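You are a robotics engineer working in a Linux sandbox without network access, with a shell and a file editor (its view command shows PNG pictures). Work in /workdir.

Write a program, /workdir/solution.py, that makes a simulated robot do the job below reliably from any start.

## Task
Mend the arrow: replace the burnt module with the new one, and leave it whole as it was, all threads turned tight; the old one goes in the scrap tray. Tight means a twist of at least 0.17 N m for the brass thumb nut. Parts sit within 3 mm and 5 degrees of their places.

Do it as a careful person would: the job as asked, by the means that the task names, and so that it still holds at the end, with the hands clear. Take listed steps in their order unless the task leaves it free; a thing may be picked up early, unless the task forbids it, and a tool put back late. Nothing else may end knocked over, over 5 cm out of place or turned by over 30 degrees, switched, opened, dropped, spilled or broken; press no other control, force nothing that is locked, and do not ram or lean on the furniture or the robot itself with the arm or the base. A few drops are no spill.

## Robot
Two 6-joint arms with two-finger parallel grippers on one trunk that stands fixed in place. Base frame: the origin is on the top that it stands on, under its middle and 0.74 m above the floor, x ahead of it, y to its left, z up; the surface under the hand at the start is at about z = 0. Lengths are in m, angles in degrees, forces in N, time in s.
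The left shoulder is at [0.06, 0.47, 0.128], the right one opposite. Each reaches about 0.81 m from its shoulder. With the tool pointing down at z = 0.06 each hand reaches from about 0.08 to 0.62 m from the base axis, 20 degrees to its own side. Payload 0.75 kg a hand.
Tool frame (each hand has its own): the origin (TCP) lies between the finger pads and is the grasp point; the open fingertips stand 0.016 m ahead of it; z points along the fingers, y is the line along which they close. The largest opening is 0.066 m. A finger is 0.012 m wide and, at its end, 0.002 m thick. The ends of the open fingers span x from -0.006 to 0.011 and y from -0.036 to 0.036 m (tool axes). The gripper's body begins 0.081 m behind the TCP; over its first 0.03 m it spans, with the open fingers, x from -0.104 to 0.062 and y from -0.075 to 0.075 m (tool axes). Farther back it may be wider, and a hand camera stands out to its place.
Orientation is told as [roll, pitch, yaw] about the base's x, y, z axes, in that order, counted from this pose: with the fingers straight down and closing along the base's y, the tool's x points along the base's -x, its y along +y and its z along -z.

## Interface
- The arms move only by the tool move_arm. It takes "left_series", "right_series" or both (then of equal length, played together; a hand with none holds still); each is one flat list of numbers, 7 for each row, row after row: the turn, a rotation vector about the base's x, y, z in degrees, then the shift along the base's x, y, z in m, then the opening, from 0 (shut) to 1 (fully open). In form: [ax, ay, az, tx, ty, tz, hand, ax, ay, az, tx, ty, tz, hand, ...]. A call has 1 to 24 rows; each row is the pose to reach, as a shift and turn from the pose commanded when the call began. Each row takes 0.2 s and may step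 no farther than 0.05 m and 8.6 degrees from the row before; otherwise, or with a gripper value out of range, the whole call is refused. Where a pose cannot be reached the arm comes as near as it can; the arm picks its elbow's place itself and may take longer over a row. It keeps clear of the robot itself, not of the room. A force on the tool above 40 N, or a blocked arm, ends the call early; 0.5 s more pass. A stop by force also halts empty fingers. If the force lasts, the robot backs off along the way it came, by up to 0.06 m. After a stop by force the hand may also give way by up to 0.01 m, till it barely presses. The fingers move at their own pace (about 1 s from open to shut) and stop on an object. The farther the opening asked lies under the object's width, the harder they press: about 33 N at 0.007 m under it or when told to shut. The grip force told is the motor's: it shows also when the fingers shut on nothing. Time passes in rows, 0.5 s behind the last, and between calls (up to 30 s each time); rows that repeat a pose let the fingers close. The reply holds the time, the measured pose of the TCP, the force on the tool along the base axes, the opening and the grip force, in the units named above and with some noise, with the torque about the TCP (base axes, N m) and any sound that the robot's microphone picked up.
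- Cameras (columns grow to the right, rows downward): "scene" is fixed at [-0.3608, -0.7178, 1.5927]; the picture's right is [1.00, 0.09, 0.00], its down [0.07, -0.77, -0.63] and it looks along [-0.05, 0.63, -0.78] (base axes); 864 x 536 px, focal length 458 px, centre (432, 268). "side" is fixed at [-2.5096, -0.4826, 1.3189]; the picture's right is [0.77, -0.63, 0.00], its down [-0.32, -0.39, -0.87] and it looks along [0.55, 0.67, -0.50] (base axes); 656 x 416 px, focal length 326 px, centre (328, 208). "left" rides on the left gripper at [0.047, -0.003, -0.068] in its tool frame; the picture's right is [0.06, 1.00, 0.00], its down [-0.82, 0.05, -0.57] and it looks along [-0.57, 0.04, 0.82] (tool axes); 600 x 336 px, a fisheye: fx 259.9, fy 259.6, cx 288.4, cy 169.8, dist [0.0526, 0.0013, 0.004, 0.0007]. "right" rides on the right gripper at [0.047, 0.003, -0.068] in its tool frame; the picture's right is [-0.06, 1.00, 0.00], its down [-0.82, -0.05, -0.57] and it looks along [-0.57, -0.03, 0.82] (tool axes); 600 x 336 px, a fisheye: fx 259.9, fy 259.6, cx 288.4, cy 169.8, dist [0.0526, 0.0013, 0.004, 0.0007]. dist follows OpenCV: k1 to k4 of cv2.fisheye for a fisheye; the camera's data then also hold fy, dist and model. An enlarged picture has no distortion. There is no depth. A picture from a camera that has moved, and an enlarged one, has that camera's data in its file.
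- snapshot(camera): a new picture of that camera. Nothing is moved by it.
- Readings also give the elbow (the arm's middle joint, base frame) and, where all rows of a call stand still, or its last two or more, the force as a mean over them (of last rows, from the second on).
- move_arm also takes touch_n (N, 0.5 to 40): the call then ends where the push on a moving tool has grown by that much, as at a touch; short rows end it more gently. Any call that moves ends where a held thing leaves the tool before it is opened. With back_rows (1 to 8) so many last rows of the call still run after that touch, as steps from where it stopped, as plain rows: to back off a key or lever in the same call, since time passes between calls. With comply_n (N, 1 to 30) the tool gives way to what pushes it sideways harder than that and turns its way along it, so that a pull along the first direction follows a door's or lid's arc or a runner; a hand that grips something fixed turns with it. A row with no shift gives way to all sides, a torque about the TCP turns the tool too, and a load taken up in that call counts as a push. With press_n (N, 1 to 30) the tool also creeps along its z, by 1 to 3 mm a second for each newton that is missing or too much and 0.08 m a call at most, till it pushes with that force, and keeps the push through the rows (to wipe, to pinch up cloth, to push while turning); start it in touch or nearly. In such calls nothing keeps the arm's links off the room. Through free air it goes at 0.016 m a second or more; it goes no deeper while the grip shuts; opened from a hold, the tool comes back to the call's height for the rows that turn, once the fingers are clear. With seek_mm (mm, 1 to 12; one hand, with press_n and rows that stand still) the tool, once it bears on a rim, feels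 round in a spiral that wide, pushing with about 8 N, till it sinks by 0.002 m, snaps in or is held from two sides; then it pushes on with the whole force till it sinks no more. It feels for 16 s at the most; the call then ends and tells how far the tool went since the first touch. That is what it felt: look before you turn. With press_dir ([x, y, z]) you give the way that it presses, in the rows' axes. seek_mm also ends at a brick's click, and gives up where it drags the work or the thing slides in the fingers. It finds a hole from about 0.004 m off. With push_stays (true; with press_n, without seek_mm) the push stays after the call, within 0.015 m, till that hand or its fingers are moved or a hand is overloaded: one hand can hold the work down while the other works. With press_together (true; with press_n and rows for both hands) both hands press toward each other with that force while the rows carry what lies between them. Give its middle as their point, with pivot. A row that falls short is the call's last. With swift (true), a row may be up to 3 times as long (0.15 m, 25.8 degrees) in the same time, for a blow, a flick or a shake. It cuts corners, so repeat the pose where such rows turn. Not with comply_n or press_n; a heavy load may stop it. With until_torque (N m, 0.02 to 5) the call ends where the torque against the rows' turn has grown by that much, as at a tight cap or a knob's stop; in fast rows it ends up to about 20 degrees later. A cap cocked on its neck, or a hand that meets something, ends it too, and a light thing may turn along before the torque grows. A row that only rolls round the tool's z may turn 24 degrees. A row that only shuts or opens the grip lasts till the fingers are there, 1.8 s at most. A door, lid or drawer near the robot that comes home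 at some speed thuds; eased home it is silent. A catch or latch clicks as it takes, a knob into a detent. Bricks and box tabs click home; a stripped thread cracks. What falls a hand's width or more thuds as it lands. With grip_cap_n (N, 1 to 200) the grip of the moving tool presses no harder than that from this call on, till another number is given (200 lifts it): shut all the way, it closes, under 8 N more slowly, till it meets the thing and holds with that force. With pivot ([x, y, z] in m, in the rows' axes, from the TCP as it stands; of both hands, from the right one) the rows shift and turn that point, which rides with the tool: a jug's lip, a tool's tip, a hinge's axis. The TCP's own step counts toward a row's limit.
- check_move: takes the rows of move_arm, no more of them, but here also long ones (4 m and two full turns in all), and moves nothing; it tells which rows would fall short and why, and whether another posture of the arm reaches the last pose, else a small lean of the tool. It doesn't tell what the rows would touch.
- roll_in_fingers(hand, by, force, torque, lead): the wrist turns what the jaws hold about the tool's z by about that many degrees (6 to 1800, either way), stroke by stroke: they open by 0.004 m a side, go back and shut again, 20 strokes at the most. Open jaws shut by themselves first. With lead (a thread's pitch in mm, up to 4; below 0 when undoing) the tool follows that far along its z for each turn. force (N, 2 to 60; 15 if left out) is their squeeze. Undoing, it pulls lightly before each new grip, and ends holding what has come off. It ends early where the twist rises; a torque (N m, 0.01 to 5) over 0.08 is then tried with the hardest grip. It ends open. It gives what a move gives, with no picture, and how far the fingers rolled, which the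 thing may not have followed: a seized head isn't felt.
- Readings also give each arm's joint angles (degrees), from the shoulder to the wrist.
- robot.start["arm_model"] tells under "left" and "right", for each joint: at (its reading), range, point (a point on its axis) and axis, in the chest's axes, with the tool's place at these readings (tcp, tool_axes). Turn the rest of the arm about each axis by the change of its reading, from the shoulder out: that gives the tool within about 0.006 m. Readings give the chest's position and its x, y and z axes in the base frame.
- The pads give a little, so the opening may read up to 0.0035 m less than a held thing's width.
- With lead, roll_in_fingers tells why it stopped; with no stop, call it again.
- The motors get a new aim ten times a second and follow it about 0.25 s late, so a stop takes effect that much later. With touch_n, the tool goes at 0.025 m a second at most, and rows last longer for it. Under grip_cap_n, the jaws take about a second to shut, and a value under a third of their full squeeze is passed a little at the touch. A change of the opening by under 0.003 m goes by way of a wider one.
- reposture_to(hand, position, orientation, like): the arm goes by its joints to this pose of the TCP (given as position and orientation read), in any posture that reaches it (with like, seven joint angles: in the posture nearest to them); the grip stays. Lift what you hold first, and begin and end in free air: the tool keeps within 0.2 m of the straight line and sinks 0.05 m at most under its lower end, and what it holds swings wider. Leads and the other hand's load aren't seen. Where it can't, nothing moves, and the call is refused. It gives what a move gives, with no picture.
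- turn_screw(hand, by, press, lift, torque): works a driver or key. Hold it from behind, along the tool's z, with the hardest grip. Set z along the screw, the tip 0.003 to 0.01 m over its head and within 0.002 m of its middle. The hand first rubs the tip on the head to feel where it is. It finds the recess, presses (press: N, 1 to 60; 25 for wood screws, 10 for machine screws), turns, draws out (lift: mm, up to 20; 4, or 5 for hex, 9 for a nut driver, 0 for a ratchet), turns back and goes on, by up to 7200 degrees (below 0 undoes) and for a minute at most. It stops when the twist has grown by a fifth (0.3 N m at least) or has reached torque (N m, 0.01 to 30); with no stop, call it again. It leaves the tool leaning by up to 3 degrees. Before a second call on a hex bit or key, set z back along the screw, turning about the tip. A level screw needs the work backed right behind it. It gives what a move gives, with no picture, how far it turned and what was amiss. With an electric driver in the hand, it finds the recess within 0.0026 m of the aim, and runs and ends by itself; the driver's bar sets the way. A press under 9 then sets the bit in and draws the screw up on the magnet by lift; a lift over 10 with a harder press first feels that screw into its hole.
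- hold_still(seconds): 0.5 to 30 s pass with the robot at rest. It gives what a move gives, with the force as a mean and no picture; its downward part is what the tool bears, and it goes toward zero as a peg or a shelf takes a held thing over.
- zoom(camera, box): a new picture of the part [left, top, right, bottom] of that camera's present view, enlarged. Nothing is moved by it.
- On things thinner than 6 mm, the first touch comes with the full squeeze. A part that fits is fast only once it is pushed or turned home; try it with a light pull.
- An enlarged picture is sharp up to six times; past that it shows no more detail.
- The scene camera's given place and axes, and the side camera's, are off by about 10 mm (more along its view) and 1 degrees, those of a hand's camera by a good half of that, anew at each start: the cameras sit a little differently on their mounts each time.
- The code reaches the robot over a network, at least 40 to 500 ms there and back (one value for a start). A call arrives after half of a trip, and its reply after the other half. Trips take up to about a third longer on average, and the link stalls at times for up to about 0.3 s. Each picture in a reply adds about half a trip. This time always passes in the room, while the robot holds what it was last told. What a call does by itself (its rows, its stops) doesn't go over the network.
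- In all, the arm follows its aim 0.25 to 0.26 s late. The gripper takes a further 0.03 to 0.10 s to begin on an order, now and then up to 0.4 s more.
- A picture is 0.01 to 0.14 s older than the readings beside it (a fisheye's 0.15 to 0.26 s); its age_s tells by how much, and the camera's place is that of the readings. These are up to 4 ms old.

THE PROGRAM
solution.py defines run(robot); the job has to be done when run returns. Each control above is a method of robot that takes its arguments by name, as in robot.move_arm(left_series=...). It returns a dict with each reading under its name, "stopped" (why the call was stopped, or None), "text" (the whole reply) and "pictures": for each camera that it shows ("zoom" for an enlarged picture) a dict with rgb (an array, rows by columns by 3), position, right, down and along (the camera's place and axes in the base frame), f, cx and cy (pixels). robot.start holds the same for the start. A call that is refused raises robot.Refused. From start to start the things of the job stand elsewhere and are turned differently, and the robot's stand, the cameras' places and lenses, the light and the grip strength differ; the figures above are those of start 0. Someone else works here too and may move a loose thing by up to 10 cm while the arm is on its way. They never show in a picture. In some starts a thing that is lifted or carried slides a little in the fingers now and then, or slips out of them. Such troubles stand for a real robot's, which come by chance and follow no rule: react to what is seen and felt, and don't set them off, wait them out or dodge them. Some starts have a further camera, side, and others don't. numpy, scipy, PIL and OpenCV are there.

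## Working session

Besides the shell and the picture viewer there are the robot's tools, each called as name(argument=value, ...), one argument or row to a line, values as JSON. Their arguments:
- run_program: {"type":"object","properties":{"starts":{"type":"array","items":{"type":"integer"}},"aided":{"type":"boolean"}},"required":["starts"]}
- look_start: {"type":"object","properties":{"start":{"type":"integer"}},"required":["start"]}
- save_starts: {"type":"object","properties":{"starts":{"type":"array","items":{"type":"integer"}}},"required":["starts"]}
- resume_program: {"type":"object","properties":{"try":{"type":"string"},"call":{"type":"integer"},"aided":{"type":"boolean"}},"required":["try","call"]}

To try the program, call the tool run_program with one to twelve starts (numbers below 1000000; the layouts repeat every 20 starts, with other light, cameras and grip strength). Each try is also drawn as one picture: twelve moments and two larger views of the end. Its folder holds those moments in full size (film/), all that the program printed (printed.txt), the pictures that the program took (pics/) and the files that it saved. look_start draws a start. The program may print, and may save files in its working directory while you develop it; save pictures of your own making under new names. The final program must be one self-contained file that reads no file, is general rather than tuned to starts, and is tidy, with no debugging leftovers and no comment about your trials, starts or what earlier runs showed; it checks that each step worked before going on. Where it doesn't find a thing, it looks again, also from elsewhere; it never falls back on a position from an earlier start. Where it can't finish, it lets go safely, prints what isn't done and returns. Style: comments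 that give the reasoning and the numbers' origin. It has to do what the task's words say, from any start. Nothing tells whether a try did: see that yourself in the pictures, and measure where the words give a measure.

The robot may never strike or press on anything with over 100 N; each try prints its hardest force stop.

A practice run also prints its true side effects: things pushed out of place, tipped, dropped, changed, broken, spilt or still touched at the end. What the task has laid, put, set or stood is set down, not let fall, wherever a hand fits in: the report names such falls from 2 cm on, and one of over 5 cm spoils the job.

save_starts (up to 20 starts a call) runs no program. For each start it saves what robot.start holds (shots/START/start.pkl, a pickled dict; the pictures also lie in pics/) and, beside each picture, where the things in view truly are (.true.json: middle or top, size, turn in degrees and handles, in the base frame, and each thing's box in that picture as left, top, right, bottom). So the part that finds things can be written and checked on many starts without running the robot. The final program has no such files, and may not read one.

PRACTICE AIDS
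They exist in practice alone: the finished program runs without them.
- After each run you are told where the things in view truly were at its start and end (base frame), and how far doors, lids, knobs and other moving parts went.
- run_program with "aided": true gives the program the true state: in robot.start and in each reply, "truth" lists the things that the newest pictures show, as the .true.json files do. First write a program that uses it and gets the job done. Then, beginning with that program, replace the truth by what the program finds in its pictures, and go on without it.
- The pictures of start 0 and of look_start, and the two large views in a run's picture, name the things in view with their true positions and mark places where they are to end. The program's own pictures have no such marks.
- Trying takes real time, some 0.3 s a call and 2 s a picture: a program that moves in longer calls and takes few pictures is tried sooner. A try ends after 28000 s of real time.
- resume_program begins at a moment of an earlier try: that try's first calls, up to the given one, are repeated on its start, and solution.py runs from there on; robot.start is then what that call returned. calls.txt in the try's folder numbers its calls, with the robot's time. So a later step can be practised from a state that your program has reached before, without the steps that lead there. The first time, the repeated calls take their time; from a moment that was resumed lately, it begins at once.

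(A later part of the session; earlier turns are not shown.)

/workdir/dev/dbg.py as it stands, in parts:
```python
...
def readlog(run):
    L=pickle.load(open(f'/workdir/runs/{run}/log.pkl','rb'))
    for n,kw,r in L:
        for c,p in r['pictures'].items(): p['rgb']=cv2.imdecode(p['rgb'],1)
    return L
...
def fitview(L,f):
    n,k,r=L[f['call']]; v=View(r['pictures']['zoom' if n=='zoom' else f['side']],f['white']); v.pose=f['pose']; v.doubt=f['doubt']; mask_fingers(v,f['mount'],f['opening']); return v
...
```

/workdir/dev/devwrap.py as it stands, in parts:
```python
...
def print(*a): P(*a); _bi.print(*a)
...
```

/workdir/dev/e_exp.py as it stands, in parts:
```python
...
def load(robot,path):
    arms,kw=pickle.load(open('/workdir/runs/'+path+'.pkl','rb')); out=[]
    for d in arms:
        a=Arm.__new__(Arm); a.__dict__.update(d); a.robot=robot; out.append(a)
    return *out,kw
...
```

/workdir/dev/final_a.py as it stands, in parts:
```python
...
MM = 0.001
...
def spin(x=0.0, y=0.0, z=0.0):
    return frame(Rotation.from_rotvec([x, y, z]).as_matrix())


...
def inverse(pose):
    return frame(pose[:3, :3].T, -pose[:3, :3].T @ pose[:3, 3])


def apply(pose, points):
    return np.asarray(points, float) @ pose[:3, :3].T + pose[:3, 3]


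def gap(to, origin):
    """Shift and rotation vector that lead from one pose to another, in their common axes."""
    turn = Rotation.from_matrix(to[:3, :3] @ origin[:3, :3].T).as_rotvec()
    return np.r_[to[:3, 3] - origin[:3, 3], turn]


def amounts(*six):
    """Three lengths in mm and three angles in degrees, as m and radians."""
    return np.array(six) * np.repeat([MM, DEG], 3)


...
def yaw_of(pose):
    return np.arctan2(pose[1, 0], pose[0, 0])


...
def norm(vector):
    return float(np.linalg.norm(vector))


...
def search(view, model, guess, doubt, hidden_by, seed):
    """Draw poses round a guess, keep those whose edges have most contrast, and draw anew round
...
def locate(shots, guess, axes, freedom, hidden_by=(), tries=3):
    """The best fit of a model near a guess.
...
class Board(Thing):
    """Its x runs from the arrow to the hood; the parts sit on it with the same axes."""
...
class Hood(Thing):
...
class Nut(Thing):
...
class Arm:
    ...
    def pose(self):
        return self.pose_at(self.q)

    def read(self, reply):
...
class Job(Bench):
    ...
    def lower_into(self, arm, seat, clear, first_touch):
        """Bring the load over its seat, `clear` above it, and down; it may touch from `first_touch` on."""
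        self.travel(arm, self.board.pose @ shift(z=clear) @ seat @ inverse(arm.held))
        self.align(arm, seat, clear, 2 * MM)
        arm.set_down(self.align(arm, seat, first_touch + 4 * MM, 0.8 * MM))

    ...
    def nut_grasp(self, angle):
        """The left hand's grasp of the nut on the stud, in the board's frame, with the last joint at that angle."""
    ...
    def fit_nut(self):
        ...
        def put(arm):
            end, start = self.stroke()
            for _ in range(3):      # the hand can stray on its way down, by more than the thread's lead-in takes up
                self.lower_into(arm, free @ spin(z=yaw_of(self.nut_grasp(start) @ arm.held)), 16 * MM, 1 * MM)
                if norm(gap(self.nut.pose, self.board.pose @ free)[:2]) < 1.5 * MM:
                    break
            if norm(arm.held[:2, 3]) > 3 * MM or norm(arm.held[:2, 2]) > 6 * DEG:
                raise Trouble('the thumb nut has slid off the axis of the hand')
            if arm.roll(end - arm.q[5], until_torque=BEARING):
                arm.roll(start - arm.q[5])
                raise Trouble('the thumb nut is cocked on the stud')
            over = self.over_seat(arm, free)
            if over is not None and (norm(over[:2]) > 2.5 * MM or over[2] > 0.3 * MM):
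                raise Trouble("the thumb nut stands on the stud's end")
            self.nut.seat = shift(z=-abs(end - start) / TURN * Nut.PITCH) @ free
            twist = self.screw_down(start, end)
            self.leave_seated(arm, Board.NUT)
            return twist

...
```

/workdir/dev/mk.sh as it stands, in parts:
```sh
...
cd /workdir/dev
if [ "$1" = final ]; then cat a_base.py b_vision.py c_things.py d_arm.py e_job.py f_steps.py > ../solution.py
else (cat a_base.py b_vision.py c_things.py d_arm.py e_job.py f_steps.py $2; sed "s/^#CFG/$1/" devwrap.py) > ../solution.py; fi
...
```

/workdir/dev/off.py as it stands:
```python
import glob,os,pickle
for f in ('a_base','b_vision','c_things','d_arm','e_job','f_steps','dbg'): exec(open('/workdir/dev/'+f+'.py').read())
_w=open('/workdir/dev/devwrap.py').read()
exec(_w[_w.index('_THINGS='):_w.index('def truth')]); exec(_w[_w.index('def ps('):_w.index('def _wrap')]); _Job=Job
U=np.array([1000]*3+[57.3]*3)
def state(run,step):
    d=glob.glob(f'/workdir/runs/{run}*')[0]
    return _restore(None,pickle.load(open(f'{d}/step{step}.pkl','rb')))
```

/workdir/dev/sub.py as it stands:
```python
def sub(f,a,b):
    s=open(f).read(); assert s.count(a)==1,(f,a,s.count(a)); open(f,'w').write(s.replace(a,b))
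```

resume_program(
  try="048_start602",
  call=335,
  aided=true,
)

```text
start 602: the program ran to its end; ended at 728 s after 19 calls; force stops 0; side effects: arrow nut is still touched; picture: runs/049_start602/film.png
truly, at the start (base frame, m): arrow sign board middle [0.275, 0.147, 0.024], turned -102.0 degrees; grey hood middle [0.259, 0.074, 0.026], turned -102.0 degrees; new module middle [0.257, -0.024, 0.01], turned -171.0 degrees; brass thumb nut middle [0.235, 0.079, 0.047], turned -102.0 degrees; scrap tray top [0.345, -0.115, 0.004], turned -90.0 degrees; scrap tray middle [0.345, -0.115, 0.012], turned -90.0 degrees; arrow sign leaflet middle [0.538, 0.051, 0.133], turned -96.0 degrees; blue neon vee middle [0.295, -0.315, 0.008], turned -86.0 degrees; orange neon curl middle [0.392, -0.34, 0.008], turned -98.0 degrees; long blue neon stroke middle [0.195, -0.315, 0.008], turned -93.0 degrees; yellow neon reel middle [0.545, 0.405, 0.018], turned -138.0 degrees
truly, at the end (base frame, m): arrow sign board middle [0.273, 0.148, 0.024], turned -103.0 degrees; grey hood middle [0.257, 0.074, 0.026], turned -103.0 degrees; brass thumb nut middle [0.231, 0.084, 0.064], turned 37.0 degrees; burnt module middle [0.348, -0.116, 0.014], turned 38.0 degrees; scrap tray top [0.345, -0.115, 0.004], turned -90.0 degrees; marked clear plate middle [0.27, -0.53, 0.005], turned -90.0 degrees; scrap tray middle [0.345, -0.115, 0.012], turned -90.0 degrees; blue neon vee middle [0.295, -0.315, 0.008], turned -86.0 degrees; long blue neon stroke middle [0.195, -0.315, 0.008], turned -93.0 degrees; orange neon curl middle [0.392, -0.34, 0.008], turned -98.0 degrees; arrow sign leaflet middle [0.538, 0.051, 0.133], turned -96.0 degrees; cocktail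 sign leaflet middle [0.569, -0.53, 0.133], turned -90.0 degrees; gel glue bottle middle [0.385, -0.725, 0.061], turned -90.0 degrees
.024], -103.0, 0), ('grey hood', [0.257, 0.074, 0.026], -103.0, 0), ('brass thumb', [0.233, 0.08, 0.054], 37.0, 0)]
up3 [0.2406, 0.0907, 0.0661] [-0.2, 0.6, -3.6] 0.0234 None None [('arrow sign ', [0.273, 0.148, 0.024], -103.0, 0), ('grey hood', [0.257, 0.074, 0.026], -103.0, 0), ('brass thumb', [0.232, 0.081, 0.055], 37.0, 1)]
   snap None None None None None [('arrow sign ', [0.273, 0.148, 0.024], -103.0, 0), ('grey hood', [0.257, 0.074, 0.026], -103.0, 0), ('brass thumb', [0.232, 0.081, 0.055], 37.0, 1)]
up4 [0.2398, 0.0928, 0.0667] [-0.7, 1.4, -3.5] 0.0234 None None [('arrow sign ', [0.273, 0.148, 0.024], -103.0, 0), ('grey hood', [0.257, 0.074, 0.026], -103.0, 0), ('brass thumb', [0.231, 0.083, 0.055], 37.0, 1)]
   snap None None None None None [('arrow sign ', [0.273, 0.148, 0.024], -103.0, 0), ('grey hood', [0.257, 0.074, 0.026], -103.0, 0), ('brass thumb', [0.231, 0.083, 0.055], 37.0, 1)]
up5 [0.2396, 0.0933, 0.0678] [0.2, 0.0, -4.2] 0.0234 None None [('arrow sign ', [0.273, 0.148, 0.024], -103.0, 0), ('grey hood', [0.257, 0.074, 0.026], -103.0, 0), ('brass thumb', [0.231, 0.084, 0.056], 37.0, 1)]
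   snap None None None None None [('arrow sign ', [0.273, 0.148, 0.024], -103.0, 0), ('grey hood', [0.257, 0.074, 0.026], -103.0, 0), ('brass thumb', [0.231, 0.084, 0.056], 37.0, 1)]
up6 [0.2395, 0.0937, 0.0696] [-0.5, -0.1, -5.9] 0.0234 None None [('arrow sign ', [0.273, 0.148, 0.024], -103.0, 0), ('grey hood', [0.257, 0.074, 0.026], -103.0, 0), ('brass thumb', [0.231, 0.084, 0.058], 37.0, 2)]
   snap None None None None None [('arrow sign ', [0.273, 0.148, 0.024], -103.0, 0), ('grey hood', [0.257, 0.074, 0.026], -103.0, 0), ('brass thumb', [0.231, 0.084, 0.058], 37.0, 2)]
up7 [0.2394, 0.0937, 0.0725] [-1.2, -0.6, -5.7] 0.0234 None None [('arrow sign ', [0.273, 0.148, 0.024], -103.0, 0), ('grey hood', [0.257, 0.074, 0.026], -103.0, 0), ('brass thumb', [0.231, 0.084, 0.061], 37.0, 2)]
   snap None None None None None [('arrow sign ', [0.273, 0.148, 0.024], -103.0, 0), ('grey hood', [0.257, 0.074, 0.026], -103.0, 0), ('brass thumb', [0.231, 0.084, 0.061], 37.0, 2)]
up8 [0.2399, 0.0934, 0.0757] [-0.5, -0.8, -4.9] 0.0234 None None [('arrow sign ', [0.273, 0.148, 0.024], -103.0, 0), ('grey hood', [0.257, 0.074, 0.026], -103.0, 0), ('brass thumb', [0.231, 0.084, 0.064], 37.0, 2)]
   snap None None None None None [('arrow sign ', [0.273, 0.148, 0.024], -103.0, 0), ('grey hood', [0.257, 0.074, 0.026], -103.0, 0), ('brass thumb', [0.231, 0.084, 0.064], 37.0, 2)]
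```

```bash
cd /workdir; cp dev/final_a.py solution.py; cut -c1-260 runs/049_start602/printed.txt | grep -v "snap N" | head -8; cat > solution.py <<'E'
def show(tag, r):
    t = [(x['name'][:11], x.get('centre'), x.get('yaw'), x.get('tilt')) for x in r.get('truth', []) if any(n in x['name'] for n in ('board', 'hood', 'nut'))]
    print(tag, r.get('left_position'), r.get('left_wrist_force'), r.get('left_opening'), r.get('heard'), r.get('stopped'), t)

def run(robot):
    show('start', robot.start)
    print(robot.start['text'][:900])
    for k in range(3):
        show('   snap', robot.snapshot(camera='left'))
E
```

```text
start [0.2423, 0.0885, 0.0655] [-0.2, -1.6, 7.3] 0.0234 None None [('arrow sign ', [0.274, 0.148, 0.024], -103.0, 0), ('grey hood', [0.258, 0.074, 0.026], -103.0, 0), ('brass thumb', [0.234, 0.077, 0.054], 36.0, 1)]
up0 [0.2423, 0.0884, 0.0655] [-0.9, 1.1, 2.5] 0.0234 None None [('arrow sign ', [0.274, 0.148, 0.024], -103.0, 0), ('grey hood', [0.258, 0.074, 0.026], -103.0, 0), ('brass thumb', [0.234, 0.077, 0.054], 36.0, 1)]
up1 [0.2411, 0.09, 0.0653] [-2.6, 2.1, 0.1] 0.0234 None None [('arrow sign ', [0.273, 0.147, 0.024], -102.0, 0), ('grey hood', [0.258, 0.074, 0.026], -103.0, 0), ('brass thumb', [0.233, 0.08, 0.054], 37.0, 0)]
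up2 [0.2409, 0.0902, 0.0654] [-1.7, 0.0, -2.7] 0.0234 None None [('arrow sign ', [0.273, 0.147, 0.024], -103.0, 0), ('grey hood', [0.257, 0.074, 0.026], -103.0, 0), ('brass thumb', [0.233, 0.08, 0.054], 37.0, 0)]
up3 [0.2406, 0.0907, 0.0661] [-0.2, 0.6, -3.6] 0.0234 None None [('arrow sign ', [0.273, 0.148, 0.024], -103.0, 0), ('grey hood', [0.257, 0.074, 0.026], -103.0, 0), ('brass thumb', [0.232, 0.081, 0.055], 37.0, 1)]
up4 [0.2398, 0.0928, 0.0667] [-0.7, 1.4, -3.5] 0.0234 None None [('arrow sign ', [0.273, 0.148, 0.024], -103.0, 0), ('grey hood', [0.257, 0.074, 0.026], -103.0, 0), ('brass thumb', [0.231, 0.083, 0.055], 37.0, 1)]
up5 [0.2396, 0.0933, 0.0678] [0.2, 0.0, -4.2] 0.0234 None None [('arrow sign ', [0.273, 0.148, 0.024], -103.0, 0), ('grey hood', [0.257, 0.074, 0.026], -103.0, 0), ('brass thumb', [0.231, 0.084, 0.056], 37.0, 1)]
up6 [0.2395, 0.0937, 0.0696] [-0.5, -0.1, -5.9] 0.0234 None None [('arrow sign ', [0.273, 0.148, 0.024], -103.0, 0), ('grey hood', [0.257, 0.074, 0.026], -103.0, 0), ('brass thumb', [0.231, 0.084, 0.058], 37.0, 2)]
```

resume_program(
  try="048_start602",
  call=336,
  aided=true,
)

```text
start 602: the program ran to its end; ended at 714 s after 3 calls; force stops 0; side effects: arrow nut is still touched; picture: runs/050_start602/film.png
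truly, at the start (base frame, m): arrow sign board middle [0.275, 0.147, 0.024], turned -102.0 degrees; grey hood middle [0.259, 0.074, 0.026], turned -102.0 degrees; new module middle [0.257, -0.024, 0.01], turned -171.0 degrees; brass thumb nut middle [0.235, 0.079, 0.047], turned -102.0 degrees; scrap tray top [0.345, -0.115, 0.004], turned -90.0 degrees; scrap tray middle [0.345, -0.115, 0.012], turned -90.0 degrees; arrow sign leaflet middle [0.538, 0.051, 0.133], turned -96.0 degrees; blue neon vee middle [0.295, -0.315, 0.008], turned -86.0 degrees; orange neon curl middle [0.392, -0.34, 0.008], turned -98.0 degrees; long blue neon stroke middle [0.195, -0.315, 0.008], turned -93.0 degrees; yellow neon reel middle [0.545, 0.405, 0.018], turned -138.0 degrees
truly, at the end (base frame, m): arrow sign board middle [0.273, 0.147, 0.024], turned -102.0 degrees; grey hood middle [0.259, 0.076, 0.03], turned -95.0 degrees; brass thumb nut middle [0.234, 0.08, 0.069], turned 37.0 degrees; burnt module middle [0.348, -0.116, 0.014], turned 38.0 degrees; scrap tray top [0.345, -0.115, 0.004], turned -90.0 degrees; scrap tray middle [0.345, -0.115, 0.012], turned -90.0 degrees; marked clear plate middle [0.27, -0.53, 0.005], turned -90.0 degrees; blue neon vee middle [0.295, -0.315, 0.008], turned -86.0 degrees; long blue neon stroke middle [0.195, -0.315, 0.008], turned -93.0 degrees; orange neon curl middle [0.392, -0.34, 0.008], turned -98.0 degrees; arrow sign leaflet middle [0.538, 0.051, 0.133], turned -96.0 degrees; cocktail sign leaflet middle [0.569, -0.53, 0.133], turned -90.0 degrees; gel glue bottle middle [0.385, -0.725, 0.061], turned -90.0 degrees
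start [0.242, 0.0903, 0.0799] [-1.0, -0.8, -5.3] 0.0234 None None [('arrow sign ', [0.273, 0.147, 0.024], -102.0, 0), ('grey hood', [0.259, 0.076, 0.03], -95.0, 1), ('brass thumb', [0.234, 0.08, 0.069], 37.0, 3)]
clock: 711.9
left_position: [0.242, 0.0903, 0.0799]
left_orientation: [0.7, -3.2, 78.7]
left_wrist_force: [-1.0, -0.8, -5.3]
left_mean force: [-0.52, -0.4, -5.65]
left_wrist_torque: [-0.09, -0.1, 0.07]
left_opening: 0.0234
left_finger_force: 32.8
left_joint angles: [65.0, 18.9, 0.0, 93.3, -1.4, 70.8, 144.2]
left_elbow: [0.1249, 0.3309, 0.3919]
right_position: [0.2688, -0.4453, 0.2294]
right_orientation: [0.1, -2.3, -0.1]
right_wrist_force: [-0.2, 0.3, -0.2]
right_mean force: [-0.22, 0.09, 0.03]
right_wrist_torque: [-0.04, 0.02, 0.01]
right_opening: 0.0656
right_finger_force: 0.1
right_joint angles: [6.9, -29.8, 0.0, 117.7, -0.2, 89.9, 7.0]
right_elbow: [-0.0372, -0.482, 0.4181]
left joints allow a turn about the tool's z of: [320.0, -30.0]
chest position: [-0.0001, -0.0001, 0.128]
chest axes: [[1.0, 0.0, 0.0], [0.0, 1.0, 0.0], [0.0, 0.0, 1.0]]
   snap None None None None None [('arrow sign ', [0.273, 0.147, 0.024], -102.0, 0), ('grey hood', [0.259, 0.076, 0.03], -95.0, 1), ('brass thumb', [0.234, 0.08, 0.069], 37.0, 3)]
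   snap None None None None None [('arrow sign ', [0.273, 0.147, 0.024], -102.0, 0), ('grey hood', [0.259, 0.076, 0.03], -95.0, 1), ('brass thumb', [0.234, 0.08, 0.069], 37.0, 3)]
   snap None None None None None [('arrow sign ', [0.273, 0.147, 0.024], -102.0, 0), ('grey hood', [0.259, 0.076, 0.03], -95.0, 1), ('brass thumb', [0.234, 0.08, 0.069], 37.0, 3)]
```

```bash
cd /workdir/dev; cp final_a.py ../solution.py; python3 - <<'E'
exec(open('sub.py').read())
sub('f_steps.py','''            for _ in range(3):      # the hand can stray on its way down, by more than the thread's lead-in takes up
                self.lower_into(arm, free @ spin(z=yaw_of(self.nut_grasp(start) @ arm.held)), 16 * MM, 1 * MM)
                if norm(gap(self.nut.pose, self.board.pose @ free)[:2]) < 1.5 * MM:
                    break
''','''            self.lower_into(arm, free @ spin(z=yaw_of(self.nut_grasp(start) @ arm.held)), 16 * MM, 1 * MM)
''')
E
grep -ah "off_seat hood" ../runs/04[5-7]*/trace.txt | sed 's/.*hood//' | tr -d '[]' | awk '{h=$3+(($4<0?-$4:$4)*46+($5<0?-$5:$5)*24)/57.3; printf "%s  corner %.1f\n",$0,h}' | sort -k8 -n | tail -8
cat > t85.py <<'E'
exec(open('off.py').read())
import sys,re
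for run in sys.argv[1:]:
    L=readlog(run); F=pickle.load(open(f'/workdir/runs/{run}/fits.pkl','rb')); seen=set()
    T=open(f'/workdir/runs/{run}/trace.txt').read()
    a=int(re.search(r'\[(\d+)\] CHECKPOINT 0',T).group(1))
    for i,f in enumerate(F):
        if f['thing']!='sign' or f['call'] in seen or f['share']<.7 or f['call']>a+4 or f['side']!='left': continue
        seen.add(f['call']); v=fitview(L,f); eye=apply(inverse(f['fit']),v.pose[:3,3]); v.doubt=np.zeros(6)
        h=Hood(); seat=f['fit']@Board.HOOD
        g=locate([(v,h.model)],seat,seat,amounts(1,1,2,2,2,2),[(f['fit']@Board.NUT,Nut.size)])
        off=gap(inverse(f['fit'])@g.pose,Board.HOOD)
        print(run[-3:],f['call'],(eye*1000).round(),f"{f['share']:.2f} {g.share:.2f}/{g.count}",off*U,'corner %.1f'%(1000*(off[2]+abs(off[3:5])@h.size[1::-1]/2)),flush=True)
E
python3 t85.py $(ls ../runs | grep "^047\|046_start51[1-6]")
```

```text
 -0.71  0.47  0.03 -0.08 -0.33 -0.05   corner 0.2
  0.02  0.16  0.14 -0.04 -0.23  0.26   corner 0.3
  0.18  0.49  0.12  0.11 -0.16  0.07   corner 0.3
  0.38  0.36  0.03  0.24 -0.14  0.03   corner 0.3
  0.51 -0.34  0.02  0.35  0.04 -0.06   corner 0.3
 -0.21 -0.4   0.1  -0.1  -0.27 -0.33   corner 0.3
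  0.39  0.3   0.25  0.02 -0.25  0.01   corner 0.4
 -0.32  0.07  0.56  0.23 -0.58  0.47   corner 1.0
511 8 [-60. -43. 272.] 1.00 0.00/0 [-0. -0. -0.  0.  0.  0.] corner -0.0
511 10 [-15. -88. 222.] 0.93 1.00/136 [-0.37  0.1   0.53  0.29 -1.17 -0.02] corner 1.3
511 13 [ 77.  48. 188.] 0.89 0.80/111 [-0.69 -0.02  1.42  0.07 -1.04  0.11] corner 1.9
511 15 [-116.  -81.  155.] 0.98 0.97/103 [ 0.21 -0.27  0.48  0.16 -0.55 -0.14] corner 0.8
511 17 [ 19. -83. 155.] 0.99 1.00/122 [ 0.06 -0.04  0.03 -0.14 -0.11 -0.09] corner 0.2
511 52 [-330.  -99.  298.] 1.00 0.56/49 [-0.11 -0.06 -0.76  0.05 -0.24  0.01] corner -0.6
511 55 [ 75. -74. 177.] 0.96 0.99/147 [-0.09  0.14 -0.17  0.25  0.15  0.02] corner 0.1
512 10 [ 67.  60. 262.] 0.99 1.00/14 [-0.31  0.12  0.06 -0.22 -0.56  0.36] corner 0.5
512 12 [-10. -16. 222.] 0.98 1.00/118 [-0.62 -0.01  0.52  0.71 -1.78  0.07] corner 1.8
512 15 [ 72.  41. 166.] 0.95 0.99/119 [ 0.03 -0.07 -0.13 -0.05 -0.14  0.09] corner -0.0
512 17 [-112.  -11.  158.] 0.81 0.99/116 [ 0.2   0.09  0.27 -0.19 -0.23  0.09] corner 0.5
512 19 [  9.  -2. 152.] 0.97 1.00/110 [-0.34  0.14 -0.08  0.3   0.57  0.22] corner 0.4
512 57 [-274.  237.  288.] 1.00 0.00/0 [-0. -0. -0.  0.  0.  0.] corner -0.0
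512 60 [ 54. -63. 160.] 1.00 1.00/148 [ 0.   -0.02 -0.03 -0.   -0.05  0.03] corner -0.0
513 8 [-68. 106. 267.] 1.00 0.00/0 [-0.  0. -0.  0.  0.  0.] corner -0.0
513 10 [-24. -66. 234.] 0.96 1.00/142 [-0.11  0.06 -0.01  0.47 -0.99 -0.02] corner 0.8
513 13 [ 76.  53. 187.] 0.94 0.99/137 [-0.34  0.18  0.35  0.35 -0.52  0.09] corner 0.8
513 15 [-129.  -53.  158.] 0.92 0.98/113 [ 0.05 -0.13  0.09  0.45 -0.34  0.38] corner 0.6
513 17 [  5. -50. 165.] 1.00 0.99/119 [-0.02  0.21 -0.24  0.19  0.2   0.06] corner -0.0
513 52 [-339.   66.  303.] 0.99 0.00/0 [0. 0. 0. 0. 0. 0.] corner 0.0
513 55 [ 69. -69. 178.] 0.95 1.00/148 [-0.08  0.08 -0.14  0.13  0.08  0.13] corner -0.0
514 8 [-37. -60. 269.] 1.00 0.00/0 [-0.  0. -0.  0.  0.  0.] corner -0.0
514 10 [-12. -81. 225.] 0.92 1.00/140 [-0.41 -0.06  0.71  0.12 -1.39 -0.21] corner 1.4
514 13 [ 79.  48. 188.] 0.95 0.87/120 [-0.64  0.06  1.16  0.39 -0.88  0.08] corner 1.8
514 15 [-112.  -80.  155.] 0.96 0.97/103 [ 0.15 -0.23  0.55  0.17 -0.42 -0.05] corner 0.9
514 17 [ 17. -84. 152.] 0.99 1.00/116 [-0.05  0.19 -0.14  0.11  0.19 -0.08] corner 0.0
514 53 [ 161. -165.  176.] 0.98 0.81/35 [-0.04 -0.05 -0.32 -0.37  0.04  0.  ] corner 0.0
514 55 [ 69. -70. 188.] 0.95 1.00/148 [-0.    0.11 -0.12  0.05 -0.31 -0.07] corner 0.0
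515 10 [-24. 111. 272.] 1.00 0.00/0 [-0.  0. -0.  0.  0.  0.] corner -0.0
515 13 [-40. -64. 225.] 0.81 1.00/138 [-0.12  0.27 -0.71  0.13  0.78  0.08] corner -0.3
515 16 [ 75.  53. 175.] 0.96 0.90/124 [-0.26 -0.21  0.55 -0.06 -0.42  0.05] corner 0.8
515 19 [-131.  -56.  148.] 0.98 0.98/116 [ 0.02 -0.12  0.18  0.36 -0.3   0.23] corner 0.6
515 21 [  9. -57. 157.] 0.98 1.00/124 [ 0.    0.08 -0.12  0.02  0.07 -0.04] corner -0.1
515 59 [123. -50. 175.] 0.97 1.00/131 [ 0.06 -0.02  0.09  0.11 -0.08 -0.01] corner 0.2
516 8 [-10.  59. 252.] 0.94 0.00/0 [ 0. -0.  0.  0.  0.  0.] corner 0.0
516 10 [ -9. -49. 226.] 0.94 0.99/129 [ 0.21 -0.47  2.3   0.59 -1.59  0.  ] corner 3.4
516 13 [ 74.  45. 165.] 0.92 0.91/122 [-0.02  0.08 -0.13  0.24 -0.03  0.04] corner 0.1
516 16 [  5. -29. 159.] 1.00 1.00/122 [-0.13  0.1  -0.1   0.18  0.28  0.08] corner 0.2
516 18 [-41.  -5. 170.] 1.00 0.98/135 [-0.09  0.02 -0.13  0.21 -0.07  0.3 ] corner 0.1
516 53 [-260.  119.  283.] 1.00 0.71/79 [-0.06  0.1  -0.35 -0.32 -0.44 -0.26] corner 0.1
516 56 [ 64. -62. 162.] 0.96 0.99/147 [ 0.02  0.02 -0.1  -0.06 -0.1   0.02] corner -0.0
514 8 [-37. -61. 269.] 1.00 0.00/0 [-0.  0.  0.  0.  0.  0.] corner 0.0
514 10 [-11. -80. 226.] 0.92 1.00/142 [-0.39 -0.05  0.72  0.1  -1.41 -0.21] corner 1.4
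514 13 [ 81.  47. 188.] 0.96 0.91/126 [-0.63  0.05  1.14  0.3  -0.61  0.03] corner 1.6
514 15 [-114.  -80.  155.] 0.95 0.98/104 [ 0.16 -0.24  0.59  0.06 -0.43 -0.11] corner 0.8
514 17 [ 16. -83. 152.] 1.00 1.00/116 [-0.05  0.2  -0.16  0.14  0.2  -0.1 ] corner 0.0
514 53 [ 163. -166.  176.] 0.95 0.82/31 [-0.04 -0.07 -0.32 -0.12  0.   -0.04] corner -0.2
514 55 [ 67. -70. 186.] 0.93 1.00/148 [-0.04  0.11 -0.13  0.08 -0.28  0.02] corner 0.0
518 6 [-106.  155.  268.] 1.00 0.00/0 [-0.  0.  0.  0.  0.  0.] corner 0.0
518 8 [-14. -62. 219.] 0.99 1.00/140 [-0.24  0.17  0.02  0.2  -1.04 -0.1 ] corner 0.6
518 11 [ 69.  49. 182.] 0.96 0.84/116 [-0.37  0.11  0.41  0.11 -0.56  0.1 ] corner 0.7
518 13 [-11. -30. 187.] 1.00 1.00/102 [-0.15  0.34 -0.35  0.34  0.25  0.18] corner 0.0
518 15 [145. -24. 148.] 0.99 1.00/128 [ 0.07  0.07 -0.09  0.17 -0.11 -0.1 ] corner 0.1
518 48 [247. 189. 178.] 0.90 0.00/0 [0. 0. 0. 0. 0. 0.] corner 0.0
520 8 [-74.  80. 258.] 0.96 1.00/14 [ 0.09  0.07  0.03 -0.17  0.15  0.12] corner 0.2
520 11 [ 16. -73. 225.] 0.98 1.00/114 [-0.49  0.08  0.25  0.25 -0.98 -0.12] corner 0.9
520 14 [ 63.  42. 171.] 0.97 1.00/116 [ 0.02  0.06 -0.33  0.25 -0.08  0.05] corner -0.1
520 17 [-25.   1. 181.] 0.88 1.00/65 [-0.38  0.33 -0.48 -0.06 -0.03  0.12] corner -0.4
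520 19 [123.  18. 158.] 0.98 1.00/116 [ 0.32  0.13  0.05  0.32 -0.69 -0.23] corner 0.6
520 52 [232. 185. 175.] 0.93 0.71/72 [ 0.03  0.23 -0.53 -0.51  0.38 -0.01] corner 0.0
520 54 [108.  -4. 186.] 0.91 0.99/145 [-0.06  0.36 -0.56  0.64 -0.31  0.02] corner 0.1
521 8 [-61.   1. 270.] 1.00 0.00/0 [-0.  0.  0.  0.  0.  0.] corner 0.0
521 11 [  0. -98. 214.] 0.93 0.99/137 [ 0.22 -0.45  0.32  0.43 -0.6  -0.05] corner 0.9
521 14 [ 69.  50. 176.] 0.94 0.86/119 [-0.11 -0.01  0.45 -0.2  -0.14 -0.05] corner 0.7
521 17 [ -76. -103.  149.] 0.99 0.72/74 [ 0.2  -0.38  0.3   0.82 -0.57  0.32] corner 1.2
521 19 [  52. -103.  141.] 0.95 0.96/122 [ 0.09 -0.27  0.38  0.16 -0.34  0.09] corner 0.6
521 54 [-227. -218.  291.] 0.99 0.00/0 [ 0. -0.  0.  0.  0.  0.] corner 0.0
521 57 [108. -58. 168.] 0.94 0.91/118 [-0.11 -0.08  0.22  0.35  0.16  0.2 ] corner 0.6
540 8 [-64.  80. 256.] 0.98 1.00/16 [ 0.05  0.15 -0.23 -0.15  0.05  0.09] corner -0.1
540 11 [ 11. -76. 222.] 0.98 1.00/144 [-0.14 -0.09 -0.16  0.06 -0.66 -0.18] corner 0.2
540 14 [ 70.  46. 169.] 0.96 0.94/120 [ 0.01 -0.13 -0.17 -0.16 -0.09 -0.04] corner 0.0
540 17 [-34.   3. 180.] 0.92 1.00/86 [-0.17  0.23 -0.18  0.09 -0.07  0.21] corner -0.1
540 19 [120.   9. 159.] 0.98 0.98/129 [ 0.16  0.21 -0.04  0.55 -0.34 -0.16] corner 0.5
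540 52 [234. 181. 175.] 0.92 0.78/47 [-0.08  0.25 -0.3  -0.65  0.33 -0.08] corner 0.4
540 54 [113. -10. 183.] 0.95 0.99/147 [-0.11  0.29 -0.46  0.54 -0.05  0.02] corner -0.0
554 8 [-39. -58. 255.] 1.00 0.00/0 [ 0.  0. -0.  0.  0.  0.] corner -0.0
554 10 [ -6. -79. 215.] 0.90 1.00/142 [ 0.01 -0.27  0.1   0.58 -0.89 -0.35] corner 0.9
554 13 [ 81.  46. 172.] 0.87 0.79/101 [-0.1   0.29 -0.32  0.68  0.1  -0.02] corner 0.3
554 15 [-109.  -75.  143.] 1.00 0.97/105 [ 0.11 -0.21  0.22  0.31 -0.36  0.03] corner 0.6
554 17 [ 20. -76. 141.] 0.98 1.00/114 [ 0.01  0.19 -0.17  0.12  0.1   0.01] corner -0.0
554 53 [ 161. -161.  164.] 0.99 0.70/49 [ 0.07 -0.03 -0.28  0.13  0.21 -0.21] corner -0.1
554 55 [ 71. -66. 174.] 0.90 0.94/139 [-0.03 -0.15  0.16 -0.07 -0.03  0.05] corner 0.2
560 8 [-56.  79. 260.] 0.95 1.00/20 [-0.03  0.01 -0.09 -0.08 -0.1   0.13] corner 0.0
560 11 [  4. -81. 224.] 0.98 1.00/148 [-0.16 -0.07 -0.03  0.2  -0.62 -0.07] corner 0.4
560 14 [ 73.  50. 174.] 0.96 0.90/124 [-0.14 -0.02  0.16  0.13 -0.48 -0.04] corner 0.5
560 17 [-38.   4. 184.] 0.95 1.00/93 [-0.36  0.13 -0.14  0.06 -0.09  0.17] corner -0.1
560 19 [121.   3. 163.] 1.00 0.99/137 [ 0.05  0.22 -0.09  0.54 -0.16 -0.23] corner 0.4
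560 54 [208. 215. 177.] 0.99 0.65/85 [ 0.12  0.22 -0.55 -0.64  0.4   0.61] corner 0.1
560 56 [ 84.  19. 185.] 0.97 1.00/106 [-0.12  0.06 -0.25  0.42 -0.04 -0.03] corner 0.1
571 8 [-70. -38. 261.] 1.00 0.00/0 [-0. -0. -0.  0.  0.  0.] corner -0.0
571 10 [-12. -78. 216.] 0.88 1.00/138 [-0.03 -0.42  1.29  0.15 -1.54 -0.23] corner 2.1
571 13 [ 75.  38. 178.] 0.95 0.98/114 [-0.81  0.13  1.37  0.35 -0.94  0.18] corner 2.0
571 15 [-103.  -73.  151.] 0.98 0.98/106 [ 0.17 -0.23  0.54 -0.11 -0.31 -0.11] corner 0.8
571 17 [ 17. -73. 147.] 0.99 1.00/111 [-0.03  0.04 -0.04 -0.07  0.08 -0.05] corner 0.1
571 52 [-329.  -91.  290.] 1.00 0.77/24 [-0.08  0.   -0.46 -0.03 -0.34  0.01] corner -0.3
571 55 [ 76. -61. 165.] 0.91 1.00/148 [-0.09  0.04 -0.08  0.03  0.19 -0.02] corner 0.0
```

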